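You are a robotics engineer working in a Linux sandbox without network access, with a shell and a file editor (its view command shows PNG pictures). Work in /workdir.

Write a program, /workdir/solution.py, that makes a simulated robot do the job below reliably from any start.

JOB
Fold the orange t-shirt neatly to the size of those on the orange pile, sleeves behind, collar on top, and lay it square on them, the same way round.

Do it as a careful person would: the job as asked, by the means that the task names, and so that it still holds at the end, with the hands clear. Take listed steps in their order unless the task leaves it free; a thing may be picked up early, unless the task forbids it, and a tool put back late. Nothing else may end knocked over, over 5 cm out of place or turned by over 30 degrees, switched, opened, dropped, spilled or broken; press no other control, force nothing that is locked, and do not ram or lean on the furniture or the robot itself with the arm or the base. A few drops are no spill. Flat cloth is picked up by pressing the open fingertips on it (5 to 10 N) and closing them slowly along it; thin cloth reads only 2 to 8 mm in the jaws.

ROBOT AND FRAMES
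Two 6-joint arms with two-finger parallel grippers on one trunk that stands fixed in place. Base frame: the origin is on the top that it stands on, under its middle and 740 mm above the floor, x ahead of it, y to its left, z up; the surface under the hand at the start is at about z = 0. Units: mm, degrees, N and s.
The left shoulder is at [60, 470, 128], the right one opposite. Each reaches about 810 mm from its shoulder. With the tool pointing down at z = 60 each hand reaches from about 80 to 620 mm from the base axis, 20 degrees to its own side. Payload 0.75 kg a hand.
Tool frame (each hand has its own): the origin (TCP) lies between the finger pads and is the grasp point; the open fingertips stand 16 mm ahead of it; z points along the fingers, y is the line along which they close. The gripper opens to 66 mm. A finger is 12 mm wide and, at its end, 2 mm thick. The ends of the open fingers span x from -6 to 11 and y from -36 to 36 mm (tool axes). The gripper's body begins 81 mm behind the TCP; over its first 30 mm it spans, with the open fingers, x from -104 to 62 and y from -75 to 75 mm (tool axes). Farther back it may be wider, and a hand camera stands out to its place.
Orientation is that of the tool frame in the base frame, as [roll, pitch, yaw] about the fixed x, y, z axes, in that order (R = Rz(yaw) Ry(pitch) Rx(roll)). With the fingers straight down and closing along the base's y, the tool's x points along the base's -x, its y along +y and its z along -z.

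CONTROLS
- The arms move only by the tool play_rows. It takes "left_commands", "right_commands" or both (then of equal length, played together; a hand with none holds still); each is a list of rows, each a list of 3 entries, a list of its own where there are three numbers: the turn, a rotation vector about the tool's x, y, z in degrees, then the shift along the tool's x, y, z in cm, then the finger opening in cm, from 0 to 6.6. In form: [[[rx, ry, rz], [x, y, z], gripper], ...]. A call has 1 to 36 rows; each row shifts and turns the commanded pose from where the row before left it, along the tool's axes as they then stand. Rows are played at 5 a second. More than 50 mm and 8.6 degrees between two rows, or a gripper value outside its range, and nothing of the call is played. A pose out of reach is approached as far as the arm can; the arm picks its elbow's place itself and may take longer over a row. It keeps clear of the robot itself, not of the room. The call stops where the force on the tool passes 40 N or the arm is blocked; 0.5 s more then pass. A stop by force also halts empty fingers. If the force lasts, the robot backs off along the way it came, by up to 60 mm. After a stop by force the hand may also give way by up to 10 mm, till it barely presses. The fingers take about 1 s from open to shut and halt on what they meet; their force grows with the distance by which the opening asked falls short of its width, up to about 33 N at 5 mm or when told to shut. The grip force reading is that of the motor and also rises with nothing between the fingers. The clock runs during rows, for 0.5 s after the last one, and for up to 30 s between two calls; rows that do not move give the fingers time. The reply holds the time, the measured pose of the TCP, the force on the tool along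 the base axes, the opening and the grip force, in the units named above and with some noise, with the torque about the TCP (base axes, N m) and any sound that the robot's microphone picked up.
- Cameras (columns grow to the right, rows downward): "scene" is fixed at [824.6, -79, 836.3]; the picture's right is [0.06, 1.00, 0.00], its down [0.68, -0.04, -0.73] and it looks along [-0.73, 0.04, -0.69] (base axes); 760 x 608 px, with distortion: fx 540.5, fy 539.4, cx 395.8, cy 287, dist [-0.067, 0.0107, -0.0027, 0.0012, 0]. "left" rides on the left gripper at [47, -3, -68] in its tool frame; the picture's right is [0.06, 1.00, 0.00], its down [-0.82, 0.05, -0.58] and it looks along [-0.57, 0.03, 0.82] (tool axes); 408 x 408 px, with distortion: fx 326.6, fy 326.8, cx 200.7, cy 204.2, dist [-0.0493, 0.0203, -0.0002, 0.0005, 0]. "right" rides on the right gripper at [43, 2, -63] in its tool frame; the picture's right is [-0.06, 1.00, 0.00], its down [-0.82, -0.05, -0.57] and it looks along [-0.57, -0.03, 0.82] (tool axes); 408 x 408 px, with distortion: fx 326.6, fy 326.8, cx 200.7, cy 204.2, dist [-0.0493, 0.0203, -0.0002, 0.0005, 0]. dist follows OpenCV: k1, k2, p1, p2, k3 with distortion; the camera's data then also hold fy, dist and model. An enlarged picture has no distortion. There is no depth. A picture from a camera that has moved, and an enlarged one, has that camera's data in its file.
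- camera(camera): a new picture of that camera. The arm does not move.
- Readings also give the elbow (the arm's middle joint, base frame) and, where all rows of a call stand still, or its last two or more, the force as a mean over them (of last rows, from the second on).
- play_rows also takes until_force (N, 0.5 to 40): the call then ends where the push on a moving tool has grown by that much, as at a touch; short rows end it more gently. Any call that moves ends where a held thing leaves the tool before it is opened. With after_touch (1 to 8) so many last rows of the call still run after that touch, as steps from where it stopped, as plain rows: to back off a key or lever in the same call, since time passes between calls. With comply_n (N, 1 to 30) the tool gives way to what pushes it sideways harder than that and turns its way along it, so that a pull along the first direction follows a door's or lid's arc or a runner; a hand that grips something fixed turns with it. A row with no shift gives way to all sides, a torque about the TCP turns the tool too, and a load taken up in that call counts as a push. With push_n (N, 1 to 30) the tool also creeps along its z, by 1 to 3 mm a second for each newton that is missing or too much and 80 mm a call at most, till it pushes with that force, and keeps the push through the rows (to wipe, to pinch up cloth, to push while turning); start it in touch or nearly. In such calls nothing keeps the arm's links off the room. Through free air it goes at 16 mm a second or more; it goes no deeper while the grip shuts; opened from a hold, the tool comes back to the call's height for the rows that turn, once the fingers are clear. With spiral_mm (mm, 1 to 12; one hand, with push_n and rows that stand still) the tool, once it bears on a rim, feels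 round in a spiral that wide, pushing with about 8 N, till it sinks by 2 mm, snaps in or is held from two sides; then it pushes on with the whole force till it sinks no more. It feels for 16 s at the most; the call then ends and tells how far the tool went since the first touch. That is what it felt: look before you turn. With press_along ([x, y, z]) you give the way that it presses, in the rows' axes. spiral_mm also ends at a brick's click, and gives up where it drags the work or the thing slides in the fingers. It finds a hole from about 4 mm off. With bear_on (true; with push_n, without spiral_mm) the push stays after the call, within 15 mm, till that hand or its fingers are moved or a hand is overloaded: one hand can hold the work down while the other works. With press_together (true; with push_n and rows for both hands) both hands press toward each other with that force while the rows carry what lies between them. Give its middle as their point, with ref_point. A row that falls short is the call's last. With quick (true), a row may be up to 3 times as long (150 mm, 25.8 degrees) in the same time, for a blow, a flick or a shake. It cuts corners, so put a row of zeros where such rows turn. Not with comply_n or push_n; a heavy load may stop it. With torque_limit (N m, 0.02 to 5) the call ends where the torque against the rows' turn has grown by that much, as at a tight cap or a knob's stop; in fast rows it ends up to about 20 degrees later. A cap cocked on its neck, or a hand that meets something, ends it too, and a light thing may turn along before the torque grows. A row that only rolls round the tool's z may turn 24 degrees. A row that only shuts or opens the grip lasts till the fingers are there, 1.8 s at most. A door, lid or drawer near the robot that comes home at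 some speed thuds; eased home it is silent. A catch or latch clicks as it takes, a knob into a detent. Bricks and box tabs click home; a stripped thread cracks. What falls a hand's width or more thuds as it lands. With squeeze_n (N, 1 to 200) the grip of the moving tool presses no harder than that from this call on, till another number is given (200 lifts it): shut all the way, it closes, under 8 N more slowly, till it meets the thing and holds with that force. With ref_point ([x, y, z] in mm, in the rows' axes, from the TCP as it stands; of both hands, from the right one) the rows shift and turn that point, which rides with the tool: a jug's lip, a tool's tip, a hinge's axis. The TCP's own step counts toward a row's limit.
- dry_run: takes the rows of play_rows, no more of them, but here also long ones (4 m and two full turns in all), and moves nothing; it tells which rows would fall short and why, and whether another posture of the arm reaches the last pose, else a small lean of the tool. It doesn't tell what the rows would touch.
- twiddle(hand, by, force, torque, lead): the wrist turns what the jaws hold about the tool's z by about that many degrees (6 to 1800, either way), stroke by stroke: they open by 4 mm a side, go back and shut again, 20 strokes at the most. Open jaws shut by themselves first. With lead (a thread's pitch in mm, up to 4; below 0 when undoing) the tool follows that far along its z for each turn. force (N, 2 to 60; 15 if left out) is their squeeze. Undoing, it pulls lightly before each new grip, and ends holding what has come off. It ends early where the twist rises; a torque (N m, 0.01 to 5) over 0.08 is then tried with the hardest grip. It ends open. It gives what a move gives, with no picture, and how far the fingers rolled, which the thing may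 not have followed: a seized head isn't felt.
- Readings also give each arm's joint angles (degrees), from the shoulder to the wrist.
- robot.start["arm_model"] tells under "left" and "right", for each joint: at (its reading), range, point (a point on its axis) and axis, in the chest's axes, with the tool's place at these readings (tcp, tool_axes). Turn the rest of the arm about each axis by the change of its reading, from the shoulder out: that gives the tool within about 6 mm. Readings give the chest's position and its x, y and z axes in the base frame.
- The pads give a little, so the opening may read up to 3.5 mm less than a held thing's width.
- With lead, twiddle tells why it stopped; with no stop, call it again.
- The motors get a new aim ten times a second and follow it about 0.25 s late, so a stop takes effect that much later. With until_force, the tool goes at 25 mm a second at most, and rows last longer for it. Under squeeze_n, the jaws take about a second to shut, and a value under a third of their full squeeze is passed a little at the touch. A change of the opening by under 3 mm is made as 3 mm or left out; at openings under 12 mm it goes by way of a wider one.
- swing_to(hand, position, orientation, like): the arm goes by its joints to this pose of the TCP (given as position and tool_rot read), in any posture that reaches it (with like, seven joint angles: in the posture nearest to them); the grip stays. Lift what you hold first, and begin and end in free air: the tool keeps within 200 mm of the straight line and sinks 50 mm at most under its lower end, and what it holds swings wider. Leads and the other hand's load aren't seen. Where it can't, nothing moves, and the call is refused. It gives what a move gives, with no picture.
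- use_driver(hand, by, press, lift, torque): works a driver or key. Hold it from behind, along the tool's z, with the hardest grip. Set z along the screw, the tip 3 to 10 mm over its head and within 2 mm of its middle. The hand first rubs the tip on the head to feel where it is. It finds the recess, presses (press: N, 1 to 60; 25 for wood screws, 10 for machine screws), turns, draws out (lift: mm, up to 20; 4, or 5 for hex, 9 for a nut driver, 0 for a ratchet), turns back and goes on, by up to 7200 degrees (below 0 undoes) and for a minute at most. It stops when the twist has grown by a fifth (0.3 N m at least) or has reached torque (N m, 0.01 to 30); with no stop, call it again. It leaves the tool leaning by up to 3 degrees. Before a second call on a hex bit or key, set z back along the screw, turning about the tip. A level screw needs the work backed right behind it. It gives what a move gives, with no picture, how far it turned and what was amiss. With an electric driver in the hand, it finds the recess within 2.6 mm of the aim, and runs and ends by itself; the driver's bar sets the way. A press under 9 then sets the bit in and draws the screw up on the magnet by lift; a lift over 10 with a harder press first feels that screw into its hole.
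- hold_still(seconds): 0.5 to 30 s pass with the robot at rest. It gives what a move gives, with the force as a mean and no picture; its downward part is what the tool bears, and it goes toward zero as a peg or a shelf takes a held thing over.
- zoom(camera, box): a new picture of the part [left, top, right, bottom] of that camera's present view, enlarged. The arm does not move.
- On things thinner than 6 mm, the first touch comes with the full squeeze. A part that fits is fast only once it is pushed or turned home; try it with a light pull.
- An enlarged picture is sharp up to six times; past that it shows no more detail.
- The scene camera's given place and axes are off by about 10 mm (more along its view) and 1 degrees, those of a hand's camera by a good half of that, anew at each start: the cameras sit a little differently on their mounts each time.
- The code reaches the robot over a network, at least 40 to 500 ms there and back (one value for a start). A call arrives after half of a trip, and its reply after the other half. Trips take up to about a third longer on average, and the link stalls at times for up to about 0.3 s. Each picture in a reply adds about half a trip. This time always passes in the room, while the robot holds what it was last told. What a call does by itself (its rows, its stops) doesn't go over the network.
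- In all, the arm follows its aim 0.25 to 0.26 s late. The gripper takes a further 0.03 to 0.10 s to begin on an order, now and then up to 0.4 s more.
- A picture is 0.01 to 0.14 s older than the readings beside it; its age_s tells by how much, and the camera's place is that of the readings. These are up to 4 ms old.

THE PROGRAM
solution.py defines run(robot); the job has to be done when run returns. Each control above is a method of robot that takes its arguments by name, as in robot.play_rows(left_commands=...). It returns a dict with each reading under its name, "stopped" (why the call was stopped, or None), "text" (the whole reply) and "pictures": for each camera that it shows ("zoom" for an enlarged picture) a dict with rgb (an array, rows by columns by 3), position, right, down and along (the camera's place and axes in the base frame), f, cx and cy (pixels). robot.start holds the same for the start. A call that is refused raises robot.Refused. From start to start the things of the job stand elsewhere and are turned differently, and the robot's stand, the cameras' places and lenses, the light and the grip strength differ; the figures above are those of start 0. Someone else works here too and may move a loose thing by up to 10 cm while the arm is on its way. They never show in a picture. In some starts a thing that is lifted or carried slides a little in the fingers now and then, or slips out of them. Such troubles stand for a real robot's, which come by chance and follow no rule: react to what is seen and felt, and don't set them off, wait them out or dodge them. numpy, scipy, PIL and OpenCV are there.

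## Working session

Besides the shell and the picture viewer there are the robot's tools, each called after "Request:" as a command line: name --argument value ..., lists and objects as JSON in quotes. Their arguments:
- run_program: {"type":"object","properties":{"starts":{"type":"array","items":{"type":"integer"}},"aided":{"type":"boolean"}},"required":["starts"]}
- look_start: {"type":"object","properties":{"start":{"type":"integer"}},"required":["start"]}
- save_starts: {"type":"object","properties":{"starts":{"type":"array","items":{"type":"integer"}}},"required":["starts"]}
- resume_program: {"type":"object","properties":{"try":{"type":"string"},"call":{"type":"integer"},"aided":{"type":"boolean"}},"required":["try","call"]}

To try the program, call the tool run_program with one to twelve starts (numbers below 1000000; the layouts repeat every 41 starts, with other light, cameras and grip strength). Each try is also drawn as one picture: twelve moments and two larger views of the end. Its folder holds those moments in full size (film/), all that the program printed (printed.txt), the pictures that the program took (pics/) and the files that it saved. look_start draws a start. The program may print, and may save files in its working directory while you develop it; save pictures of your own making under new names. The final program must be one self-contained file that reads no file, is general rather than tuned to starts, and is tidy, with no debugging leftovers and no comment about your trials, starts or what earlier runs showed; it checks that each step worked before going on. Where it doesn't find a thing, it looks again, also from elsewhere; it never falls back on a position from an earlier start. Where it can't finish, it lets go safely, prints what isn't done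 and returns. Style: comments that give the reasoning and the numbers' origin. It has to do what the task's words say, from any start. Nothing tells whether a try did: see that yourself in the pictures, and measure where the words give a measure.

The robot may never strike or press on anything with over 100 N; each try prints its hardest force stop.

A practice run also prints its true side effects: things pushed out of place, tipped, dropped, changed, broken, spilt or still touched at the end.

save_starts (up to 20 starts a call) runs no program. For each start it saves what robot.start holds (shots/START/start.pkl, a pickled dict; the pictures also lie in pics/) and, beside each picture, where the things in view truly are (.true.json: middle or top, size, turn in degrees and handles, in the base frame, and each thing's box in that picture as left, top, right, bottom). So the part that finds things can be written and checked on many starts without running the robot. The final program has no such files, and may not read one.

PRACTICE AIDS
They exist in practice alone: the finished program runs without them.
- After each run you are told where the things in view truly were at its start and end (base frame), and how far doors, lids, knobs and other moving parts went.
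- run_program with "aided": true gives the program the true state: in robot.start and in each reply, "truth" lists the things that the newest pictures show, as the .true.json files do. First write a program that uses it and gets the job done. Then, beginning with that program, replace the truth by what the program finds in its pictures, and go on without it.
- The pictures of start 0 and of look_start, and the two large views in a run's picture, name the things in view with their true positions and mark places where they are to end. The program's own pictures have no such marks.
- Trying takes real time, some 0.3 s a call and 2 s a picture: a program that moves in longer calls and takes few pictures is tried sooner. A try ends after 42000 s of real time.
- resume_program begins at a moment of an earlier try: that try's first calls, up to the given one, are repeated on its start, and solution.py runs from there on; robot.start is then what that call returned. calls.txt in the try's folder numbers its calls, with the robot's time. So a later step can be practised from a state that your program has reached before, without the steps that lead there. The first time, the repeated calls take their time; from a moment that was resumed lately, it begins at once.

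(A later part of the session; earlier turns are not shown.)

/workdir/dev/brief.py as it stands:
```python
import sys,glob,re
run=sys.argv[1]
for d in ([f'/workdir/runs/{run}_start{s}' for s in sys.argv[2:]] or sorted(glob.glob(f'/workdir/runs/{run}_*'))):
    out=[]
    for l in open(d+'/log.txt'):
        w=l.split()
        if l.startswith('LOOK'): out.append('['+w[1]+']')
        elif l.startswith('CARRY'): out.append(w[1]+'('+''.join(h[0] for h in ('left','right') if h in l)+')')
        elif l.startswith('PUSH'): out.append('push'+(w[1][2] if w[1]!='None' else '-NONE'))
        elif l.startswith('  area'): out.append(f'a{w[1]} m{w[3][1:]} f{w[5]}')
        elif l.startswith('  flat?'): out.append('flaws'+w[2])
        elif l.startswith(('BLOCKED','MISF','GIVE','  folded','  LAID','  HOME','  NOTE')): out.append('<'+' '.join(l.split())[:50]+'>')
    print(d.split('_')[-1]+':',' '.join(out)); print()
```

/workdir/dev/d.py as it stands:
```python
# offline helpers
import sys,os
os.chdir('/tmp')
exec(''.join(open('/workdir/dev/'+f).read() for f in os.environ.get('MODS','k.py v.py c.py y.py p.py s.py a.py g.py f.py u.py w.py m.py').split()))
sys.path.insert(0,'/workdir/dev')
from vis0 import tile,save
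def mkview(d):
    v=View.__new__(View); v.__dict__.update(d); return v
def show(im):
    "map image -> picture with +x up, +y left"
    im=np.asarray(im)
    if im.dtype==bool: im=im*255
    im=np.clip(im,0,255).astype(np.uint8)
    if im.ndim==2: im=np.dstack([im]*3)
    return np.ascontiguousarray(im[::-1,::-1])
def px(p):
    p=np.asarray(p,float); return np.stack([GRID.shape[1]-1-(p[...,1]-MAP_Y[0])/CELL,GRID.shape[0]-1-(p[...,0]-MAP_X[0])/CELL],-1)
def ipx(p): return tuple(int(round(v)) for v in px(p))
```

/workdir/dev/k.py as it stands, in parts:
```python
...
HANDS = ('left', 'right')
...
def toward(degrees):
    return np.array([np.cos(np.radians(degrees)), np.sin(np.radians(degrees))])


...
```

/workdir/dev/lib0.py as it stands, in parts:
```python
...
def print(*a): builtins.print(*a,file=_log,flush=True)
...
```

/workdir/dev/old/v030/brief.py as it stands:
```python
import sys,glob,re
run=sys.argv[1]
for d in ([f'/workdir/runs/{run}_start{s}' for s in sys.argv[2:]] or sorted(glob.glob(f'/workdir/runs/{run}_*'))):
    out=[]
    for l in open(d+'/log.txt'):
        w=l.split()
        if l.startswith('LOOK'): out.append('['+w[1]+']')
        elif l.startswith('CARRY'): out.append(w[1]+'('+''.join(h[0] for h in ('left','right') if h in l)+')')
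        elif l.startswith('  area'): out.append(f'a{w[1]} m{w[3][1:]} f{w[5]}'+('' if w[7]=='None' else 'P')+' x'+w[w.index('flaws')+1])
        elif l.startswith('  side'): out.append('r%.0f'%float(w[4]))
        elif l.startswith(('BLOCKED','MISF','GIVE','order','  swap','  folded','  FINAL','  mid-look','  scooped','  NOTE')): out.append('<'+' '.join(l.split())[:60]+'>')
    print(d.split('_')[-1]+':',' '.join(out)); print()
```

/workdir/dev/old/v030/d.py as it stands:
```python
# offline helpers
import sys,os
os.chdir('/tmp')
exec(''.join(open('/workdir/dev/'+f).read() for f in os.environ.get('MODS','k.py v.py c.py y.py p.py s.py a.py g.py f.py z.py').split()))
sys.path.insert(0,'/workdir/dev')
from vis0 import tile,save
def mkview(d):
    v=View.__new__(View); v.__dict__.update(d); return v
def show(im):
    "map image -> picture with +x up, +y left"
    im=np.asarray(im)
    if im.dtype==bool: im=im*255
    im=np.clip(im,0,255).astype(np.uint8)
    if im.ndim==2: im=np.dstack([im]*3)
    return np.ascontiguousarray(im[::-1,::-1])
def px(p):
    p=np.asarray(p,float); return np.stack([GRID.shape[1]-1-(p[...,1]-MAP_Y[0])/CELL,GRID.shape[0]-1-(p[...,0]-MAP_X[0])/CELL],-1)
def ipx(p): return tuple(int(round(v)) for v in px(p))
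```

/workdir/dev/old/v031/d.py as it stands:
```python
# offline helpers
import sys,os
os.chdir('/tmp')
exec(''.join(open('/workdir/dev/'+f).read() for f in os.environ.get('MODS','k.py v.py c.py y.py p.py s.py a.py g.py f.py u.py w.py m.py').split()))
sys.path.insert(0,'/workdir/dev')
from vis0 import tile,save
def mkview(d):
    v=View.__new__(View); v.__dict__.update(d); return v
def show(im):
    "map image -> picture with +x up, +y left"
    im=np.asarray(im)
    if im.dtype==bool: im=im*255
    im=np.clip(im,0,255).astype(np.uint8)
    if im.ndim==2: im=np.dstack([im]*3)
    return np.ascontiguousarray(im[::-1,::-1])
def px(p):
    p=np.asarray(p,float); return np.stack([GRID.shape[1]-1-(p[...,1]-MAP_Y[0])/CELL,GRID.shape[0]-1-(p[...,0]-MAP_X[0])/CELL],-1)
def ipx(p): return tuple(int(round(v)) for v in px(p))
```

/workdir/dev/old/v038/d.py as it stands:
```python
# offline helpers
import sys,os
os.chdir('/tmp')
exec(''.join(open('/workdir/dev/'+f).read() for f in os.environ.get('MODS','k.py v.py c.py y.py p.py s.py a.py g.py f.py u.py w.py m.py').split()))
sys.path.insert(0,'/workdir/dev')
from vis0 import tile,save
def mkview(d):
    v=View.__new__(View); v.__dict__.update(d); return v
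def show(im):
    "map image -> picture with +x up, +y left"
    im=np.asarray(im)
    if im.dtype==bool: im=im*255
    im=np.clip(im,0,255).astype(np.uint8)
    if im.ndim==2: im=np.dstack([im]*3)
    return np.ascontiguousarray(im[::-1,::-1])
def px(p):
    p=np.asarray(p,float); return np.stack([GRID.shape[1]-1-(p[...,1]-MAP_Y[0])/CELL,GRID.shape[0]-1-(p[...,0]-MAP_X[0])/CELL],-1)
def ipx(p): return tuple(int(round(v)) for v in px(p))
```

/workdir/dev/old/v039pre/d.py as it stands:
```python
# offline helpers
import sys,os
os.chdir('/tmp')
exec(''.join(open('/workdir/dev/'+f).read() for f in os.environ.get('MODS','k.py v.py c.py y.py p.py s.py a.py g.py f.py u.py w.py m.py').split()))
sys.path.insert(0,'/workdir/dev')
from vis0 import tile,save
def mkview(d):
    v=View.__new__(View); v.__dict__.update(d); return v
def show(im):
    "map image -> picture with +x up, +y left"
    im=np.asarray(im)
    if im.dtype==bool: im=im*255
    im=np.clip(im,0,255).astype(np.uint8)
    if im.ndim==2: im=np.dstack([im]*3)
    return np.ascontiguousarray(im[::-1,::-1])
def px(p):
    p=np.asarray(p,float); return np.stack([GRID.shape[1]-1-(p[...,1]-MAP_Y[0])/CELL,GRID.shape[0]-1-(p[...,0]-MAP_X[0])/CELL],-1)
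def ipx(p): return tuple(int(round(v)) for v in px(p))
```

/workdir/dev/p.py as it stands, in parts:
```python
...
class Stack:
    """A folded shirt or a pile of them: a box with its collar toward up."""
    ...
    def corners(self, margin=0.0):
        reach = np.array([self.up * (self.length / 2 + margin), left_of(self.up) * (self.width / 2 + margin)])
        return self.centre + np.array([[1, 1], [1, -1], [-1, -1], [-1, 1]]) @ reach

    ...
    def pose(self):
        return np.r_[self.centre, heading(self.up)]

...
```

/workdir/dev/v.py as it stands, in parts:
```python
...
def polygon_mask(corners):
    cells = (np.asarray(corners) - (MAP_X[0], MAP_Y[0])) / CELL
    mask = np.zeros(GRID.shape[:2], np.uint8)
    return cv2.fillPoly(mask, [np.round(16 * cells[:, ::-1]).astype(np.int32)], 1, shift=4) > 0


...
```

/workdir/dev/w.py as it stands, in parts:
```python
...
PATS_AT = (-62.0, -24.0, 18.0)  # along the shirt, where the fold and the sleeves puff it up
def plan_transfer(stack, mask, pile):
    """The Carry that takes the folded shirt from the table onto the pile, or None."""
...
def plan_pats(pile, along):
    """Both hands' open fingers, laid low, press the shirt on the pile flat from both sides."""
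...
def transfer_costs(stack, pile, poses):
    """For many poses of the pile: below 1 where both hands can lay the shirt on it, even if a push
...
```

```bash
cd /workdir/dev; export OMP_NUM_THREADS=1; cat > t27.py <<'EOF'
exec(open('/workdir/dev/d.py').read())
stops=[[335,253,176],[351,-210,-176],[341,233,174],[344,223,167],[375,241,165],[411,-210,-153],[363,-235,-169],[345,200,175],[389,221,153],[407,182,165],[406,-226,-158],[334,208,180],[407,-243,-144],[330,238,178],[480,0,180]]
st=Stack(np.array([199.,0]),toward(180.),186,222,36.); mask=polygon_mask(st.corners())
for s in stops:
    pile=Stack(np.array(s[:2],float),toward(float(s[2])),180,222,42.)
    c=plan_transfer(st,mask,pile)
    pats=[plan_pats(pile,a) for a in PATS_AT]
    print(s,c and '%.2f'%c.strain,c and {h:c.paths[h][:,2].min().round() for h in HANDS},[p and ('%.2f'%p.strain,p.ways['left'][0,4]) for p in pats],transfer_costs(st,pile,pile.pose[None]).round(2))
EOF
python t27.py
```

```text
[335, 253, 176] 0.09 {'left': np.float64(106.0), 'right': np.float64(37.0)} [None, ('0.09', np.float64(50.0)), ('0.07', np.float64(50.0))] [inf]
[351, -210, -176] 0.09 {'left': np.float64(38.0), 'right': np.float64(101.0)} [('0.09', np.float64(50.0)), ('0.08', np.float64(50.0)), ('0.08', np.float64(50.0))] [0.7]
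[341, 233, 174] 0.09 {'left': np.float64(102.0), 'right': np.float64(39.0)} [('0.10', np.float64(50.0)), ('0.08', np.float64(50.0)), ('0.07', np.float64(50.0))] [0.8]
[344, 223, 167] 0.09 {'left': np.float64(95.0), 'right': np.float64(45.0)} [('0.07', np.float64(50.0)), ('0.06', np.float64(50.0)), ('0.06', np.float64(50.0))] [inf]
[375, 241, 165] 0.09 {'left': np.float64(84.0), 'right': np.float64(39.0)} [('0.09', np.float64(50.0)), ('0.08', np.float64(50.0)), ('0.06', np.float64(50.0))] [0.8]
[411, -210, -153] 0.11 {'left': np.float64(49.0), 'right': np.float64(55.0)} [('0.05', np.float64(50.0)), ('0.05', np.float64(50.0)), ('0.04', np.float64(50.0))] [0.8]
[363, -235, -169] 0.09 {'left': np.float64(41.0), 'right': np.float64(92.0)} [('0.09', np.float64(50.0)), ('0.07', np.float64(50.0)), ('0.06', np.float64(50.0))] [0.8]
[345, 200, 175] 0.09 {'left': np.float64(102.0), 'right': np.float64(41.0)} [('0.08', np.float64(50.0)), ('0.08', np.float64(50.0)), ('0.08', np.float64(50.0))] [0.9]
[389, 221, 153] 0.11 {'left': np.float64(65.0), 'right': np.float64(50.0)} [('0.05', np.float64(50.0)), ('0.04', np.float64(50.0)), ('0.04', np.float64(50.0))] [0.8]
[407, 182, 165] 0.09 {'left': np.float64(72.0), 'right': np.float64(44.0)} [('0.08', np.float64(50.0)), ('0.07', np.float64(50.0)), ('0.07', np.float64(50.0))] [0.8]
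[406, -226, -158] 0.10 {'left': np.float64(38.0), 'right': np.float64(65.0)} [('0.08', np.float64(50.0)), ('0.06', np.float64(50.0)), ('0.05', np.float64(50.0))] [0.6]
[334, 208, 180] 0.09 {'left': np.float64(109.0), 'right': np.float64(37.0)} [('0.09', np.float64(50.0)), ('0.08', np.float64(50.0)), ('0.08', np.float64(50.0))] [0.8]
[407, -243, -144] 0.13 {'left': np.float64(41.0), 'right': np.float64(45.0)} [('0.07', np.float64(50.0)), ('0.08', np.float64(50.0)), ('0.16', np.float64(50.0))] [inf]
[330, 238, 178] 0.09 {'left': np.float64(108.0), 'right': np.float64(38.0)} [('0.15', np.float64(50.0)), ('0.08', np.float64(50.0)), ('0.07', np.float64(50.0))] [inf]
[480, 0, 180] 0.09 {'left': np.float64(42.0), 'right': np.float64(42.0)} [('0.11', np.float64(50.0)), ('0.12', np.float64(50.0)), ('0.13', np.float64(50.0))] [0.5]
```

```bash
cd /workdir/dev; ./build.sh k.py v.py c.py y.py p.py s.py a.py g.py f.py u.py w.py m.py; mkdir -p old/v039; cp [a-z].py old/v039/
```

```text
2369 ../solution.py
```

Request:
run_program --starts '[41,42,43,44,45,46,47,48,49,55,63,71]' --aided true

```text
start 41: the program ran to its end; ended at 2201 s after 971 calls; force stops 0; side effects: club pile was pushed out of place; club tee is still touched; picture: runs/039_start41/film.png
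truly, at the start (base frame, mm): orange t-shirt middle [172.0, 59.0, 28.0], its own corners (two of the hem, then the upper outer ends) [[111.0, 81.0, 2.0], [133.0, -8.0, 2.0], [161.0, -37.0, 1.0], [134.0, 144.0, 1.0]], the middle of its top edge [270.0, 31.0, 2.0], 20% lying open; folded orange t-shirt middle [106.0, -209.0, 31.0], turned -59.0 degrees; folded orange t-shirt middle [108.0, -220.0, 10.0], turned -62.0 degrees
truly, at the end (base frame, mm): orange t-shirt middle [232.0, -33.0, 8.0], its own corners (two of the hem, then the upper outer ends) [[100.0, 128.0, 2.0], [399.0, 70.0, 6.0], [396.0, -109.0, 1.0], [51.0, -41.0, 1.0]], the middle of its top edge [203.0, -182.0, 3.0], 63% lying open; folded orange t-shirt middle [311.0, -387.0, 31.0], turned -149.0 degrees; folded orange t-shirt middle [307.0, -390.0, 10.0], turned -149.0 degrees
Not done: too many tries
Not done: the pile is not back in its place

start 42: the program ran to its end; ended at 1476 s after 627 calls; force stops 0; side effects: none; picture: runs/039_start42/film.png
truly, at the start (base frame, mm): orange t-shirt middle [427.0, 47.0, 28.0], its own corners (two of the hem, then the upper outer ends) [[492.0, 49.0, 2.0], [438.0, 124.0, 2.0], [401.0, 140.0, 1.0], [494.0, -18.0, 1.0]], the middle of its top edge [325.0, 36.0, 2.0], 21% lying open; folded orange t-shirt middle [314.0, 391.0, 31.0], turned 84.0 degrees; folded orange t-shirt middle [316.0, 404.0, 10.0], turned 81.0 degrees
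truly, at the end (base frame, mm): orange t-shirt middle [350.0, 402.0, 57.0], its own corners (two of the hem, then the upper outer ends) [[278.0, 344.0, 48.0], [280.0, 462.0, 59.0], [328.0, 470.0, 59.0], [309.0, 348.0, 60.0]], the middle of its top edge [241.0, 401.0, 43.0], 27% lying open; folded orange t-shirt middle [328.0, 401.0, 10.0], turned 88.0 degrees

start 43: the program ran to its end; ended at 1319 s after 606 calls; force stops 0; side effects: none; picture: runs/039_start43/film.png
truly, at the start (base frame, mm): orange t-shirt middle [366.0, -32.0, 28.0], its own corners (two of the hem, then the upper outer ends) [[424.0, -61.0, 2.0], [413.0, 30.0, 2.0], [388.0, 62.0, 1.0], [393.0, -121.0, 1.0]], the middle of its top edge [272.0, 7.0, 2.0], 20% lying open; folded orange t-shirt middle [310.0, 346.0, 31.0], turned 61.0 degrees; folded orange t-shirt middle [317.0, 348.0, 10.0], turned 59.0 degrees
truly, at the end (base frame, mm): orange t-shirt middle [206.0, -8.0, 16.0], its own corners (two of the hem, then the upper outer ends) [[114.0, -36.0, 9.0], [128.0, 39.0, 13.0], [154.0, 21.0, 33.0], [219.0, -77.0, 11.0]], the middle of its top edge [104.0, -50.0, 13.0], 27% lying open; folded orange t-shirt middle [315.0, 328.0, 31.0], turned 61.0 degrees; folded orange t-shirt middle [311.0, 326.0, 10.0], turned 60.0 degrees
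Not done: the pile cannot be brought within reach of both hands

start 44: the program ran to its end; ended at 916 s after 403 calls; force stops 0; side effects: none; picture: runs/039_start44/film.png
truly, at the start (base frame, mm): orange t-shirt middle [371.0, -69.0, 28.0], its own corners (two of the hem, then the upper outer ends) [[427.0, -104.0, 2.0], [424.0, -12.0, 2.0], [403.0, 23.0, 1.0], [390.0, -160.0, 1.0]], the middle of its top edge [282.0, -21.0, 2.0], 21% lying open; folded orange t-shirt middle [304.0, 364.0, 31.0], turned 63.0 degrees; folded orange t-shirt middle [311.0, 366.0, 10.0], turned 61.0 degrees
truly, at the end (base frame, mm): orange t-shirt middle [320.0, 345.0, 57.0], its own corners (two of the hem, then the upper outer ends) [[240.0, 349.0, 51.0], [291.0, 447.0, 56.0], [327.0, 396.0, 56.0], [266.0, 311.0, 60.0]], the middle of its top edge [251.0, 382.0, 44.0], 27% lying open; folded orange t-shirt middle [306.0, 351.0, 31.0], turned 61.0 degrees

start 45: the program ran to its end; ended at 894 s after 396 calls; force stops 0; side effects: none; picture: runs/039_start45/film.png
truly, at the start (base frame, mm): orange t-shirt middle [400.0, 46.0, 28.0], its own corners (two of the hem, then the upper outer ends) [[465.0, 37.0, 2.0], [425.0, 120.0, 2.0], [391.0, 143.0, 1.0], [455.0, -29.0, 1.0]], the middle of its top edge [299.0, 53.0, 2.0], 20% lying open; folded orange t-shirt middle [396.0, 338.0, 31.0], turned 90.0 degrees; folded orange t-shirt middle [397.0, 347.0, 10.0], turned 88.0 degrees
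truly, at the end (base frame, mm): orange t-shirt middle [421.0, 349.0, 55.0], its own corners (two of the hem, then the upper outer ends) [[327.0, 312.0, 51.0], [361.0, 426.0, 44.0], [404.0, 419.0, 67.0], [397.0, 269.0, 60.0]], the middle of its top edge [319.0, 360.0, 43.0], 26% lying open; folded orange t-shirt middle [409.0, 350.0, 31.0], turned 86.0 degrees; folded orange t-shirt middle [403.0, 353.0, 10.0], turned 85.0 degrees

start 46: the program ran to its end; ended at 710 s after 331 calls; force stops 0; side effects: none; picture: runs/039_start46/film.png
truly, at the start (base frame, mm): orange t-shirt middle [332.0, -153.0, 28.0], its own corners (two of the hem, then the upper outer ends) [[397.0, -155.0, 2.0], [348.0, -78.0, 2.0], [312.0, -59.0, 1.0], [395.0, -222.0, 1.0]], the middle of its top edge [230.0, -158.0, 2.0], 21% lying open; folded orange t-shirt middle [225.0, 249.0, 31.0], turned 93.0 degrees; folded orange t-shirt middle [224.0, 256.0, 10.0], turned 90.0 degrees
truly, at the end (base frame, mm): orange t-shirt middle [237.0, 250.0, 55.0], its own corners (two of the hem, then the upper outer ends) [[163.0, 193.0, 52.0], [161.0, 302.0, 57.0], [205.0, 307.0, 63.0], [195.0, 199.0, 56.0]], the middle of its top edge [130.0, 258.0, 43.0], 29% lying open; folded orange t-shirt middle [226.0, 244.0, 31.0], turned 88.0 degrees; folded orange t-shirt middle [223.0, 251.0, 10.0], turned 87.0 degrees

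start 47: the program ran to its end; ended at 2158 s after 976 calls; force stops 0; side effects: none; picture: runs/039_start47/film.png
truly, at the start (base frame, mm): orange t-shirt middle [91.0, 171.0, 28.0], its own corners (two of the hem, then the upper outer ends) [[38.0, 210.0, 2.0], [35.0, 118.0, 2.0], [54.0, 82.0, 1.0], [78.0, 264.0, 1.0]], the middle of its top edge [178.0, 118.0, 2.0], 21% lying open; folded orange t-shirt middle [161.0, -274.0, 31.0], turned -107.0 degrees; folded orange t-shirt middle [157.0, -281.0, 10.0], turned -110.0 degrees
truly, at the end (base frame, mm): orange t-shirt middle [288.0, 74.0, 7.0], its own corners (two of the hem, then the upper outer ends) [[211.0, -206.0, 10.0], [405.0, 26.0, 14.0], [219.0, 305.0, 4.0], [487.0, 0.0, 3.0]], the middle of its top edge [351.0, 222.0, 2.0], 59% lying open; folded orange t-shirt middle [158.0, -283.0, 31.0], turned -105.0 degrees; folded orange t-shirt middle [157.0, -291.0, 10.0], turned -107.0 degrees
Not done: too many tries

start 48: the program ran to its end; ended at 1284 s after 571 calls; force stops 0; side effects: none; picture: runs/039_start48/film.png
truly, at the start (base frame, mm): orange t-shirt middle [175.0, 191.0, 28.0], its own corners (two of the hem, then the upper outer ends) [[110.0, 195.0, 2.0], [157.0, 116.0, 2.0], [193.0, 96.0, 1.0], [114.0, 262.0, 1.0]], the middle of its top edge [277.0, 193.0, 2.0], 20% lying open; folded orange t-shirt middle [172.0, -184.0, 31.0], turned -78.0 degrees; folded orange t-shirt middle [174.0, -186.0, 10.0], turned -81.0 degrees
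truly, at the end (base frame, mm): orange t-shirt middle [183.0, -198.0, 55.0], its own corners (two of the hem, then the upper outer ends) [[246.0, -160.0, 57.0], [260.0, -218.0, 50.0], [224.0, -260.0, 68.0], [207.0, -164.0, 47.0]], the middle of its top edge [290.0, -188.0, 43.0], 28% lying open; folded orange t-shirt middle [193.0, -187.0, 31.0], turned -84.0 degrees; folded orange t-shirt middle [201.0, -182.0, 10.0], turned -86.0 degrees

start 49: the program ran to its end; ended at 1075 s after 420 calls; force stops 0; side effects: none; picture: runs/039_start49/film.png
truly, at the start (base frame, mm): orange t-shirt middle [238.0, -16.0, 28.0], its own corners (two of the hem, then the upper outer ends) [[301.0, -33.0, 2.0], [272.0, 54.0, 2.0], [241.0, 81.0, 1.0], [283.0, -98.0, 1.0]], the middle of its top edge [138.0, 3.0, 2.0], 20% lying open; folded orange t-shirt middle [309.0, 410.0, 31.0], turned 102.0 degrees; folded orange t-shirt middle [307.0, 412.0, 10.0], turned 99.0 degrees
truly, at the end (base frame, mm): orange t-shirt middle [342.0, 414.0, 57.0], its own corners (two of the hem, then the upper outer ends) [[269.0, 341.0, 44.0], [253.0, 456.0, 47.0], [292.0, 437.0, 50.0], [375.0, 326.0, 54.0]], the middle of its top edge [245.0, 401.0, 43.0], 27% lying open; folded orange t-shirt middle [322.0, 411.0, 31.0], turned 96.0 degrees; folded orange t-shirt middle [319.0, 407.0, 10.0], turned 94.0 degrees

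start 55: the program ran to its end; ended at 2188 s after 918 calls; force stops 0; side effects: none; picture: runs/039_start55/film.png
truly, at the start (base frame, mm): orange t-shirt middle [252.0, -60.0, 28.0], its own corners (two of the hem, then the upper outer ends) [[312.0, -86.0, 2.0], [296.0, 4.0, 2.0], [270.0, 35.0, 1.0], [284.0, -147.0, 1.0]], the middle of its top edge [157.0, -25.0, 2.0], 20% lying open; folded orange t-shirt middle [243.0, 215.0, 31.0], turned 87.0 degrees; folded orange t-shirt middle [245.0, 226.0, 10.0], turned 84.0 degrees
truly, at the end (base frame, mm): orange t-shirt middle [240.0, 204.0, 57.0], its own corners (two of the hem, then the upper outer ends) [[168.0, 165.0, 45.0], [184.0, 269.0, 46.0], [207.0, 218.0, 47.0], [204.0, 138.0, 65.0]], the middle of its top edge [147.0, 227.0, 44.0], 27% lying open; folded orange t-shirt middle [233.0, 204.0, 31.0], turned 77.0 degrees; folded orange t-shirt middle [231.0, 213.0, 10.0], turned 78.0 degrees

start 63: the program ran to its end; ended at 2041 s after 897 calls; force stops 0; side effects: club pile was pushed out of place; picture: runs/039_start63/film.png
truly, at the start (base frame, mm): orange t-shirt middle [193.0, -220.0, 28.0], its own corners (two of the hem, then the upper outer ends) [[243.0, -262.0, 2.0], [253.0, -171.0, 2.0], [237.0, -134.0, 1.0], [199.0, -313.0, 1.0]], the middle of its top edge [111.0, -160.0, 2.0], 20% lying open; folded orange t-shirt middle [264.0, 105.0, 31.0], turned 78.0 degrees; folded orange t-shirt middle [267.0, 115.0, 10.0], turned 75.0 degrees
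truly, at the end (base frame, mm): orange t-shirt middle [311.0, 0.0, 3.0], its own corners (two of the hem, then the upper outer ends) [[93.0, -129.0, 2.0], [96.0, 131.0, 5.0], [449.0, 130.0, 15.0], [373.0, -147.0, 1.0]], the middle of its top edge [471.0, -6.0, -52.0], 79% lying open; folded orange t-shirt middle [321.0, 366.0, 31.0], turned 90.0 degrees; folded orange t-shirt middle [318.0, 366.0, 10.0], turned 90.0 degrees
Not done: too many tries
Not done: the pile is not back in its place

start 71: the program ran to its end; ended at 2075 s after 814 calls; force stops 0; side effects: club pile was pushed out of place; picture: runs/039_start71/film.png
truly, at the start (base frame, mm): orange t-shirt middle [214.0, -77.0, 28.0], its own corners (two of the hem, then the upper outer ends) [[279.0, -87.0, 2.0], [240.0, -4.0, 2.0], [207.0, 19.0, 1.0], [268.0, -154.0, 1.0]], the middle of its top edge [113.0, -68.0, 2.0], 20% lying open; folded orange t-shirt middle [246.0, 280.0, 31.0], turned 118.0 degrees; folded orange t-shirt middle [244.0, 291.0, 10.0], turned 116.0 degrees
truly, at the end (base frame, mm): orange t-shirt middle [206.0, 0.0, 11.0], its own corners (two of the hem, then the upper outer ends) [[366.0, -130.0, 2.0], [163.0, -246.0, 5.0], [243.0, -18.0, 12.0], [302.0, 178.0, 6.0]], the middle of its top edge [157.0, 189.0, 2.0], 58% lying open; folded orange t-shirt middle [337.0, 368.0, 31.0], turned 99.0 degrees; folded orange t-shirt middle [331.0, 365.0, 10.0], turned 99.0 degrees
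Not done: too many tries
Not done: the pile is not back in its place
```

```bash
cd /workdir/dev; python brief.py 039
```

```text
start41: [1] [2] pushr [3] pushl [4] pushr [5] pushr [6] pushr [7] a29 m.46 f1 hang(l) [8] a40 m.56 f1 hang(l) [9] a59 m.71 f1 ends(lr) [10] a96 m.96 f-1 cuffs(lr) [11] a109 m.96 f-1 across(lr) [12] a93 m.85 f-1 hem(lr) [13] flaws5 side+1(lr) [14] side-1(lr) [15] cross(lr) [16] <folded 225 x 227 sticks 12 square 0.84 flaw 1.95 [> <MISFOLDED> a46 m.64 f-1 hang(l) [17] a45 m.64 f-1 hang(l) [18] a43 m.57 f1 ends(lr) [19] a91 m.96 f-1 cuffs(lr) [20] a116 m.95 f-1 across(lr) [21] a99 m.89 f-1 hem(lr) [22] flaws-1 side-1(lr) [23] side+1(lr) [24] cross(lr) [25] <folded 211 x 232 sticks 6 square 0.88 flaw 1.26 [ > <MISFOLDED> a45 m.66 f1 hang(l) [26] a34 m.57 f1 hang(l) [27] a45 m.61 f1 ends(lr) [28] a66 m.76 f-1 apex(lr) [29] a130 m.93 f1 hang(l) [30] a47 m.60 f1 ends(lr) [31] a88 m.93 f-1 hem(lr) [32] flaws14 a133 m.94 f1 across(lr) [33] a89 m.85 f-1 hem(lr) [34] flaws46 a114 m.90 f-1 hem(lr) [35] flaws17 side+1(lr) [36] side-1(lr) [37] cross(lr) [38] <folded 227 x 213 sticks 14 square 0.83 flaw 2.06 [> <MISFOLDED> a45 m.61 f-1 hang(l) [39] a36 m.53 f-1 hang(l) [40] a47 m.63 f1 hang(l) [41] a40 m.57 f1 hang(l) [42] a49 m.67 f-1 ends(lr) [43] a78 m.89 f1 cuffs(lr) <BLOCKED stopped in row 12 (left hand): the held th> [44] a38 m.61 f1 hang(r) [45] a60 m.75 f1 ends(lr) [46] a69 m.78 f-1 apex(lr) [47] a126 m.91 f-1 hang(l) [48] a60 m.73 f-1 ends(lr) [49] a89 m.92 f-1 cuffs(lr) [50] a109 m.95 f-1 across(lr) [51] a94 m.91 f-1 <GIVE UP too many tries> push-NONE <HOME 13.40 [ 104.8 -209.9 30.8] [ 310.5 -381.8 -57> <GIVE UP the pile is not back in its place>

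start42: [1] a31 m.56 f1 hang(r) [2] a49 m.67 f-1 hang(r) [3] a53 m.72 f1 hang(r) [4] a52 m.70 f-1 ends(lr) [5] a78 m.89 f-1 across(lr) [6] a58 m.70 f-1 hem(lr) <BLOCKED right hand out of reach, approached as far> [7] a60 m.73 f-1 hang(l) [8] a46 m.65 f-1 hang(r) [9] a50 m.69 f-1 ends(lr) [10] a107 m.95 f-1 hem(lr) [11] flaws7 side+1(lr) [12] side-1(lr) [13] side-1(r) [14] side-1(r) [15] side-1(r) [16] side-1(r) [17] <MISFOLDED> a77 m.87 f-1 ends(lr) [18] a75 m.81 f-1 apex(lr) [19] a129 m.93 f1 hang(r) [20] a41 m.57 f1 ends(lr) [21] a103 m.93 f1 cuffs(lr) [22] a111 m.95 f-1 hem(lr) [23] flaws7 side-1(lr) [24] side+1(lr) [25] cross(lr) [26] <folded 186 x 223 sticks 3 square 0.92 flaw 0.21 [ > [27] [28] pushl [29] pushl [30] [31] transfer(lr) [32] <LAID flaw 0.19 182 x 214 sticks 4 [-2.4 -0.7] 0.4> pushl [33] pushl [34] pushl [35] <HOME 1.21 [307.8 394.5 176.3] [ 330.2 403.8 -178.1>

start43: [1] [2] pushl [3] a30 m.46 f1 hang(r) [4] a49 m.63 f1 hang(r) [5] a48 m.64 f1 ends(lr) [6] a58 m.72 f1 apex(lr) [7] a129 m.92 f-1 hem(lr) [8] flaws67 a113 m.92 f-1 hem(lr) [9] flaws64 a113 m.91 f-1 hem(lr) [10] flaws63 hang(l) [11] a45 m.64 f1 hang(r) [12] a56 m.71 f1 ends(lr) [13] a99 m.95 f-1 cuffs(lr) [14] a110 m.93 f-1 across(lr) [15] a94 m.88 f-1 hem(lr) [16] flaws4 side+1(lr) [17] side-1(lr) [18] cross(lr) [19] <folded 189 x 218 sticks 3 square 0.92 flaw 0.59 [ > [20] pushl [21] pushl [22] pushl [23] pushl [24] pushl [25] pushl [26] pushl [27] pushl [28] pushl [29] pushl [30] pushl [31] pushl [32] pushl [33] pushl [34] <GIVE UP the pile cannot be brought within reach of> pushl [35] pushl [36] pushl [37] <HOME 0.88 [305.9 346.4 151.4] [308.8 329. 151.7]>

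start44: [1] a30 m.47 f1 hang(r) [2] a46 m.63 f-1 hang(r) [3] a47 m.66 f1 ends(lr) [4] a97 m.94 f-1 cuffs(lr) [5] a114 m.94 f-1 hem(lr) [6] flaws3 side-1(lr) [7] side+1(lr) [8] cross(lr) [9] <folded 194 x 223 sticks 4 square 0.92 flaw 0.40 [ > [10] [11] pushl [12] pushl [13] [14] transfer(lr) [15] <LAID flaw 0.46 189 x 219 sticks 4 [-3.9 -4.1] 1.7> pushl [16] pushl [17] pushl [18] pushl [19] pushl [20] pushl [21] pushl [22] <HOME 0.65 [299.1 364.9 154.4] [306.1 353.9 153.4]>

start45: [1] [2] pushl [3] pushl [4] a28 m.46 f1 hang(r) [5] a45 m.59 f-1 hang(r) [6] a48 m.65 f1 hang(r) [7] a48 m.68 f-1 ends(lr) [8] a87 m.93 f-1 cuffs(lr) <BLOCKED stopped in row 10 (left hand): the held th> [9] a36 m.61 f1 hang(r) [10] a48 m.62 f1 ends(lr) [11] a94 m.91 f-1 cuffs(lr) [12] a106 m.95 f-1 hem(lr) [13] flaws8 side+1(lr) [14] side-1(lr) [15] cross(lr) [16] <folded 177 x 213 sticks 3 square 0.92 flaw 0.34 [ > [17] pushl [18] [19] transfer(lr) [20] <LAID flaw 0.31 178 x 218 sticks 3 [3.2 3. ] 2.5> pushl [21] <HOME 0.95 [401. 336. 180.] [417.1 346.2 176.8]>

start46: [1] [2] pushl [3] pushl [4] a30 m.48 f1 hang(r) [5] a50 m.69 f-1 hang(r) [6] a50 m.68 f1 hang(r) [7] a52 m.67 f-1 ends(lr) [8] a96 m.92 f-1 cuffs(lr) [9] a133 m.95 f-1 hem(lr) [10] flaws10 side-1(lr) [11] side+1(lr) [12] cross(lr) [13] <folded 190 x 223 sticks 5 square 0.93 flaw 0.43 [ > [14] pushl [15] [16] transfer(lr) [17] <LAID flaw 0.55 192 x 220 sticks 6 [ 0.9 -6.2] 3.7> pushl [18] <HOME 0.18 [ 230. 248.1 -177.3] [ 231.7 248.6 -178.>

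start47: [1] [2] pushr [3] a30 m.59 f1 hang(l) [4] a40 m.57 f1 hang(l) [5] a49 m.68 f1 hang(l) [6] a48 m.66 f1 hang(l) [7] a47 m.65 f-1 hang(l) [8] a41 m.59 f-1 hang(l) [9] a47 m.65 f1 hang(l) [10] a56 m.72 f-1 ends(lr) [11] a107 m.95 f-1 across(lr) [12] a90 m.84 f-1 hem(lr) [13] flaws1 side-1(lr) [14] side+1(lr) [15] cross(lr) [16] <folded 209 x 226 sticks 19 square 0.83 flaw 1.36 [> <MISFOLDED> a45 m.61 f1 hang(l) [17] a47 m.67 f1 hang(l) [18] a46 m.64 f1 hang(l) [19] a48 m.63 f-1 ends(lr) [20] a95 m.97 f-1 cuffs(lr) [21] a117 m.95 f-1 hem(lr) [22] flaws2 side-1(lr) [23] side+1(lr) [24] cross(lr) [25] <folded 209 x 232 sticks 10 square 0.87 flaw 1.09 [> <MISFOLDED> a45 m.64 f-1 hang(l) [26] a39 m.58 f1 hang(l) [27] a54 m.67 f-1 ends(lr) [28] a91 m.93 f-1 cuffs(lr) [29] a114 m.96 f-1 hem(lr) [30] flaws3 side-1(lr) [31] side+1(lr) [32] cross(lr) [33] <folded 212 x 234 sticks 16 square 0.85 flaw 1.26 [> <MISFOLDED> a45 m.64 f-1 hang(l) [34] a47 m.65 f-1 hang(l) [35] a48 m.64 f1 ends(lr) [36] a82 m.93 f1 ends(lr) [37] a99 m.95 f-1 cuffs(lr) [38] a117 m.94 f-1 across(lr) [39] a94 m.88 f-1 hem(lr) [40] flaws6 side+1(lr) [41] side-1(lr) [42] cross(lr) [43] <folded 208 x 220 sticks 7 square 0.88 flaw 1.07 [ > <MISFOLDED> a43 m.66 f1 hang(l) [44] a45 m.66 f-1 hang(l) [45] a45 m.63 f1 hang(l) [46] a54 m.69 f1 ends(lr) [47] a89 m.95 f-1 <GIVE UP too many tries> pushr [48] pushr [49] pushr [50] pushr [51] pushr [52] pushr [53] pushr [54] pushr [55] pushr [56] <HOME 0.47 [ 157.3 -275.1 -18.8] [ 153.5 -283.8 -15>

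start48: [1] [2] pushr [3] pushr [4] pushr [5] pushr [6] a29 m.45 f1 hang(l) [7] a41 m.57 f-1 hang(l) [8] a53 m.71 f-1 hang(l) [9] a47 m.66 f-1 ends(lr) [10] a51 m.68 f1 apex(lr) [11] a140 m.96 f-1 hem(lr) [12] flaws31 a130 m.94 f-1 hem(lr) [13] flaws41 a124 m.91 f-1 hem(lr) [14] flaws39 hang(l) [15] a73 m.83 f-1 ends(lr) [16] a103 m.96 f-1 cuffs(lr) [17] a109 m.95 f-1 hem(lr) [18] flaws3 side-1(lr) [19] side+1(lr) [20] cross(lr) [21] <folded 197 x 221 sticks 2 square 0.93 flaw 0.41 [ > [22] pushr [23] [24] transfer(lr) [25] <LAID flaw 0.33 186 x 219 sticks 5 [-0.6 -6.1] 0.7> pushr [26] pushr [27] pushl [28] pushl [29] <HOME 0.98 [ 182.4 -183.3 12. ] [ 200.8 -190.1 8.4]>

start49: [1] a30 m.47 f1 hang(l) [2] a50 m.69 f-1 hang(r) [3] a59 m.77 f1 hang(r) [4] a49 m.66 f-1 hang(r) [5] a62 m.74 f1 ends(lr) [6] a85 m.91 f1 cuffs(lr) <BLOCKED stopped in row 12 (left hand): the held th> [7] a32 m.61 f-1 hang(r) [8] a59 m.73 f-1 ends(lr) [9] a83 m.94 f1 hem(lr) [10] flaws10 side+1(l) [11] side+1(l) [12] side+1(l) [13] side-1(lr) [14] draw(lr) [15] cross(lr) [16] <folded 194 x 219 sticks 7 square 0.90 flaw 0.51 [ > [17] [18] pushl [19] [20] transfer(lr) [21] <LAID flaw 0.48 195 x 217 sticks 4 [-4.9 -3.3] -1.4> pushl [22] <HOME 0.95 [ 317.3 409.2 -168.7] [ 335.6 414.2 -173>

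start55: [1] [2] pushl [3] pushl [4] a31 m.47 f1 hang(l) [5] a54 m.71 f-1 hang(r) [6] a43 m.63 f1 hang(r) [7] a56 m.74 f1 hang(r) [8] a53 m.72 f-1 ends(lr) [9] a101 m.94 f-1 cuffs(lr) [10] a93 m.86 f-1 cuffs(lr) [11] a93 m.84 f-1 cuffs(lr) [12] hang(l) [13] a61 m.73 f-1 ends(lr) [14] a107 m.96 f1 hem(lr) [15] flaws1 side-1(lr) [16] side+1(l) [17] side+1(lr) [18] side+1(lr) [19] side+1(l) [20] side+1(l) [21] <MISFOLDED> a75 m.88 f-1 hang(r) [22] a58 m.75 f-1 hang(r) [23] a55 m.72 f1 ends(lr) [24] a89 m.93 f1 cuffs(lr) [25] a108 m.94 f-1 across(lr) [26] a103 m.92 f-1 hem(lr) [27] flaws1 side+1(lr) [28] side-1(r) [29] side-1(r) [30] side-1(lr) [31] side-1(lr) [32] side-1(r) [33] <MISFOLDED> a82 m.87 f-1 hang(r) [34] a51 m.65 f1 hang(r) [35] a47 m.64 f1 hang(r) [36] a45 m.62 f1 hang(r) [37] a52 m.70 f1 hang(r) [38] a64 m.77 f1 ends(lr) [39] a101 m.92 f1 cuffs(lr) [40] a104 m.95 f-1 across(lr) [41] a105 m.93 f-1 hem(lr) [42] flaws1 side+1(lr) [43] side-1(lr) [44] draw(lr) [45] cross(lr) <BLOCKED no cloth in the fingers> [46] cross(lr) [47] <folded 192 x 231 sticks 3 square 0.88 flaw 0.33 [ > [48] pushl [49] [50] transfer(lr) [51] <LAID flaw 0.32 185 x 220 sticks 4 [ 3.8 -5.3] -0.6> pushl [52] pushl [53] <HOME 0.97 [237.7 218.6 176.7] [228.1 212. 168. ]>

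start63: [1] [2] pushl [3] pushl [4] a28 m.46 f1 hang(r) [5] a39 m.56 f1 hang(r) [6] a48 m.64 f1 ends(lr) [7] a104 m.96 f-1 cuffs(lr) [8] a101 m.87 f-1 cuffs(lr) [9] a94 m.84 f-1 cuffs(lr) [10] hang(l) [11] a54 m.70 f-1 ends(lr) [12] a101 m.92 f-1 across(lr) [13] a84 m.85 f1 hem(lr) [14] flaws5 a123 m.90 f1 across(lr) [15] a83 m.84 f-1 hem(lr) [16] flaws16 side-1(lr) [17] side+1(l) [18] side+1(lr) [19] side+1(lr) [20] side+1(l) [21] side+1(l) [22] <MISFOLDED> a70 m.81 f-1 hang(r) [23] a48 m.67 f1 hang(r) [24] a52 m.71 f-1 ends(lr) [25] a92 m.95 f1 cuffs(lr) [26] a107 m.95 f-1 across(lr) [27] a87 m.81 f-1 hem(lr) [28] flaws2 side-1(lr) [29] side+1(lr) [30] draw(lr) <BLOCKED no cloth in the fingers> [31] cross(lr) [32] <MISFOLDED> a36 m.64 f1 hang(r) [33] a51 m.66 f-1 ends(lr) [34] a91 m.97 f-1 cuffs(lr) [35] a92 m.80 f-1 ends(lr) [36] a86 m.93 f-1 cuffs(lr) [37] a103 m.86 f-1 cuffs(lr) [38] hang(r) [39] a62 m.78 f-1 ends(lr) [40] a89 m.95 f1 cuffs(lr) <BLOCKED stopped in row 12 (left hand): the held th> [41] a24 m.43 f1 hang(r) [42] a56 m.72 f1 hang(r) [43] a61 m.77 f-1 hang(r) [44] a62 m.79 f1 ends(lr) [45] a73 m.85 f1 hem(lr) [46] flaws32 a112 m.85 f1 across(lr) [47] a87 m.84 f-1 hem(lr) [48] flaws23 <GIVE UP too many tries> push-NONE <HOME 13.38 [266.7 104.9 167.2] [ 325.7 366. -179.4> <GIVE UP the pile is not back in its place>

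start71: [1] [2] pushl [3] pushl [4] a30 m.56 f1 hang(r) [5] a49 m.67 f-1 hang(r) [6] a46 m.63 f1 hang(r) [7] a59 m.74 f-1 hang(r) [8] a46 m.64 f-1 hang(r) [9] a52 m.68 f-1 ends(lr) [10] a64 m.74 f-1 apex(lr) [11] a127 m.88 f-1 hem(lr) [12] flaws18 side+1(lr) [13] side-1(lr) [14] side-1(lr) [15] side-1(r) [16] draw(lr) [17] cross(lr) [18] <folded 216 x 225 sticks 7 square 0.89 flaw 1.50 [ > <MISFOLDED> a45 m.63 f1 hang(r) [19] a38 m.55 f-1 hang(r) [20] a58 m.72 f1 ends(lr) [21] a90 m.92 f-1 cuffs(lr) [22] a95 m.90 f-1 cuffs(lr) [23] a91 m.87 f-1 cuffs(lr) [24] hang(r) [25] a51 m.65 f-1 ends(lr) [26] a79 m.80 f-1 apex(lr) [27] a96 m.86 f-1 across(lr) [28] a82 m.84 f-1 hem(lr) [29] flaws4 side+1(lr) <BLOCKED right hand out of reach, approached as far> [30] side+1(lr) [31] side-1(lr) [32] draw(lr) [33] cross(lr) [34] <folded 211 x 211 sticks 13 square 0.87 flaw 1.24 [> <MISFOLDED> a42 m.64 f1 hang(r) [35] a37 m.53 f-1 hang(r) [36] a59 m.76 f-1 ends(lr) [37] a52 m.64 f-1 apex(lr) [38] a112 m.84 f-1 cuffs(lr) [39] a94 m.87 f-1 cuffs(lr) [40] a89 m.87 f-1 cuffs(lr) [41] hang(r) [42] a55 m.70 f1 hang(r) [43] a43 m.60 f-1 hang(r) [44] a44 m.61 f-1 hang(r) [45] a62 m.82 f-1 hang(r) [46] a59 m.78 f-1 hang(r) [47] a57 m.71 f-1 ends(lr) [48] a84 m.90 f1 <GIVE UP too many tries> push-NONE <HOME 6.30 [ 248.4 281.6 -152.5] [ 340.1 368.1 -170> <GIVE UP the pile is not back in its place>
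```

```bash
cd /workdir/dev; OMP_NUM_THREADS=1 python big.py 1.4 250 4 039_start41:13,14,15,16,22,23,24,25,35,36,37,38; grep -hE "^pile|calibrated" ../runs/039_start41/log.txt | head -3 | cut -c1-600; grep -hE "^  side|grips|shoulders|folded|pinched" ../runs/039_start41/log.txt | grep -B12 -A1 shoulders | cut -c1-260
```

```text
calibrated 5954 0.43835653503515337 {'left': array([ 0.5,  0.1, -0.2,  0.4,  1.9, -2.4, -0.1,  0.3,  0.2, -6.4, -2.6, -1.7]), 'right': array([ 0. , -0.4,  0.1,  1.5, -0.8, -0.6,  0.5,  0.3,  0.1,  5.1,  6.6,  7.2]), 'scene': array([-0. ,  0. ,  0. ,  0. , -0. , -0. , -0.9,  0.6, -0.1,  6.8, -1.2, -3.3])}
pile [ 105.9 -208.9   30.9] 180 x 219 edge 636.0 [array([ 106., -209.,   31.]), array([ 108., -220.,   28.])]
pile [ 104.8 -209.9   30.8] 180 x 222 edge 636.0 [array([ 106., -209.,   31.]), array([ 108., -220.,   28.])]
pinched [('left', array([515.9, 404.4,   0.4]), array([525.1, 401. ,   0. ]), 3.6), ('right', array([372.3, -14.4,   4.4]), array([376.5, -15.6,  -0. ]), 4.3)]
pinched [('left', array([290.3, 179. ,   2.7]), array([291.4, 178.6,   0. ]), 5.0), ('right', array([ 450. , -223.6,    3.4]), array([ 451.9, -222. ,   -0. ]), 3.8)]
pinched [('left', array([456.7, 182.5,   2.6]), array([460.2, 180.9,   0. ]), 3.1), ('right', array([ 453.3, -100.7,    4.5]), array([ 455.8, -101.1,    0. ]), 2.9)]
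pinched [('left', array([ 123.2, -108.2,    2.8]), array([ 123.4, -111.2,    0. ]), 5.5), ('right', array([386.8, -59. ,   4. ]), array([389.9, -61.1,  -0. ]), 2.9)]
  side 1 hem_x 27 [130.6  -1.8] 2.8 over [66. 63. 61. 61. 60. 62. 60. 60. 61. 59. 59. 58. 65. 64. 63. 64. 63. 63. 61. 62. 66. 88. 96. 91. 85. 83. 84. 90. 90.]
  grips [[ 27.  155.   43.9]
pinched [('right', array([151.8, 147.1,   5.2]), array([150.3, 147.4,  -0. ]), 3.1), ('left', array([437.3, 178.5,   4. ]), array([439.9, 181.8,   0. ]), 3.6)]
  side 1 hem_x 40 [116.4   5.1] 3.2 over [-18. -17. -15. -13. -16. -17. -18. -21. -25. -25. -26. -16. -12. -11.  -9.  -4.  -2.  -2.   0.   1.  -1.   1.   2.   0.   2.   3.   4.   5.]
  side -1 hem_x 22 [116.4   5.1] 3.2 over [ 65.  66.  67.  66.  67.  67.  66.  66.  65.  65.  64.  64.  72.  72.  72.  72.  71.  72.  70.  73.  99.  99. 100. 107. 108. 111. 114. 111. 108.]
  grips [[ 22.  157.   42. ]
pinched [('left', array([ 150.9, -142.9,    4.5]), array([ 146.9, -143.4,    0. ]), 2.2), ('right', array([ 443. , -169.8,    6.1]), array([ 445. , -171.6,   -0. ]), 1.9)]
  side -1 hem_x 24 [111.3   5.1] 1.6 over [ 1.  1.  2.  1.  3.  4.  1.  1.  2.  3.  3.  2.  7.  9. 10. 11. 11. 12. 11. 10. 10.  9.  9. 10.  9.  9. 12. 11. 10.]
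  shoulders [433. 418.] [112.  -11.1] 4.2 [ 94.  91.  88.  98.  98. 101. 104.] [ 79.  86.  91.  94.  97. 101. 104.]
pinched [('left', array([514.2,  83.1,   8.2]), array([516. ,  86.4,  -0. ]), 3.4), ('right', array([515.6, -45. ,   8.8]), array([517.9, -49.8,  -0. ]), 2.2)]
--
pinched [('left', array([517. , 398.1,   0.3]), array([524.4, 396.2,   0. ]), 3.6), ('right', array([372.5, -38.8,   5. ]), array([379. , -41.3,  -0. ]), 7.7)]
pinched [('left', array([294.2, 152. ,   2.4]), array([291.2, 148.9,   0. ]), 4.8), ('right', array([ 455.6, -234.1,    4. ]), array([ 454.3, -234.3,    0. ]), 4.6)]
pinched [('left', array([453.2, 183.4,   2.5]), array([454.8, 182.6,   0. ]), 2.4), ('right', array([459.8, -95.8,   4.5]), array([461.2, -95.4,  -0. ]), 2.9)]
pinched [('left', array([387.1,  69.6,   2.6]), array([389.9,  71.1,  -0. ]), 2.9), ('right', array([116.3, 120.9,   3.2]), array([115.4, 123.2,  -0. ]), 3.8)]
  side -1 hem_x 26 [128.4   4. ] 1.5 over [65. 65. 66. 65. 65. 65. 65. 65. 65. 65. 65. 63. 71. 71. 71. 70. 69. 69. 69. 69. 71. 74. 79. 83. 86. 89. 91. 93. 97.]
  grips [[ 26.  157.   43.8]
pinched [('left', array([ 162.4, -143. ,    4.7]), array([ 158.2, -145.2,   -0. ]), 2.2), ('right', array([ 449.4, -157.3,    5.3]), array([ 450.8, -161.8,    0. ]), 3.6)]
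  side -1 hem_x 29 [120.7  -5.6] 0.9 over [-3. -1.  2.  3.  5.  6.  6.  7.  7.  6.  6.  4. 11. 11. 12. 10.  9.  9.  9.  9.  8.  7.  8.  8.  9. 10. 12. 12. 11.]
  side 1 hem_x 29 [120.7  -5.6] 0.9 over [ 70.  72.  73.  72.  72.  72.  73.  73.  72.  71.  72.  73.  80.  79.  79.  78.  78.  78.  78.  78.  80. 110. 119. 123. 125. 117. 115. 117. 114.]
  grips [[ 29.  158.   30.9]
pinched [('right', array([155.6, 144.3,   4.9]), array([147.4, 145.9,  -0. ]), 2.9), ('left', array([434.5, 192.5,   4. ]), array([435.6, 195.3,   0. ]), 2.4)]
  side 1 hem_x 37 [114.8  -5.7] 4.3 over [-30. -25. -20. -19. -18. -17. -17. -14. -11. -11.  -8.   2.   2.   1.   2.   2.   3.   2.   0.  -1.  -0.  -4.  -5.  -6.  -8.  -0.   3.   7.]
  shoulders [430. 419.] [115.8 -17.8] 4.8 [ 78.  87.  95.  96.  89.  99. 113.] [ 87.  91.  93.  93.  94. 100. 102.]
pinched [('left', array([516.9,  81.4,   6.7]), array([519.6,  84.5,  -0. ]), 2.4), ('right', array([519. , -46.7,  10.4]), array([523. , -51.7,  -0. ]), 2.6)]
--
pinched [('left', array([573. , 218.3,   3.9]), array([575.6, 221.9,  -0. ]), 2.4), ('right', array([334.6, 144.2,   7.3]), array([334.5, 142.6,   0. ]), 4.1)]
pinched [('left', array([143.8, 126.1,   2.6]), array([140., 125.,  -0.]), 2.9), ('right', array([ 152.2, -139.3,    2.8]), array([ 148., -139.,    0.]), 6.2)]
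pinched [('left', array([234.4, -97.7,   3.8]), array([ 233.4, -101.2,   -0. ]), 3.6), ('right', array([501.9, -57.9,   6. ]), array([501.9, -59.1,  -0. ]), 3.1)]
pinched [('left', array([118.4, 136. ,   2.9]), array([120., 135.,  -0.]), 3.6), ('right', array([ 148.3, -139.7,    2.7]), array([ 142., -139.,   -0.]), 2.9)]
  side 1 hem_x 44 [124.6  -3.6] 4.9 over [66. 67. 65. 66. 67. 65. 64. 63. 61. 60. 67. 65. 64. 63. 60. 59. 58. 60. 94. 95. 90. 87. 81. 78. 74. 71. 69.]
  grips [[ 44.  159.   42.8]
pinched [('right', array([164.9, 146.6,   4.9]), array([155.4, 151.6,  -0. ]), 3.4), ('left', array([426.1, 182.5,   4. ]), array([427.6, 185.1,   0. ]), 3.4)]
  side 1 hem_x 40 [118.3  -6.6] 7.1 over [-35. -29. -23. -19. -21. -19. -17. -18. -17. -18. -16.  -9.  -8.  -7.  -6.  -3.  -1.  -1.   1.   4.   3.   7.   8.  10.  13.  11.  12.  11.]
  side -1 hem_x 21 [118.3  -6.6] 7.1 over [ 70.  69.  67.  70.  69.  69.  70.  71.  70.  71.  70.  72.  79.  78.  77.  79.  77.  77.  74.  74.  97. 105. 107. 111. 118. 115. 110. 104.  97.]
  grips [[ 21.  155.   31.5]
pinched [('left', array([ 165.1, -149.2,    5. ]), array([ 157.6, -150.9,   -0. ]), 2.9), ('right', array([ 455.4, -153.7,    5.7]), array([ 458. , -159.6,   -0. ]), 4.3)]
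  side -1 hem_x 26 [110.9  -7.4] 6.3 over [ 1.  4.  6.  7.  9. 11. 11. 12. 10. 11. 11. 11. 19. 18. 16. 17. 15. 10. 10.  8.  8.  7.  5.  7.  6.  6.  6.  5.  3.]
  shoulders [423. 415.] [114.9 -32.5] 12.0 [ 80.  96.  88.  91.  97. 104.  96.] [ 76.  85.  93.  92.  97. 101. 103.]
pinched [('left', array([494.3, 112.8,   9.1]), array([498.9, 118.7,   0. ]), 5.3), ('right', array([515. ,  -9.4,   9.5]), array([519.3, -16. ,  -0. ]), 3.1)]
```

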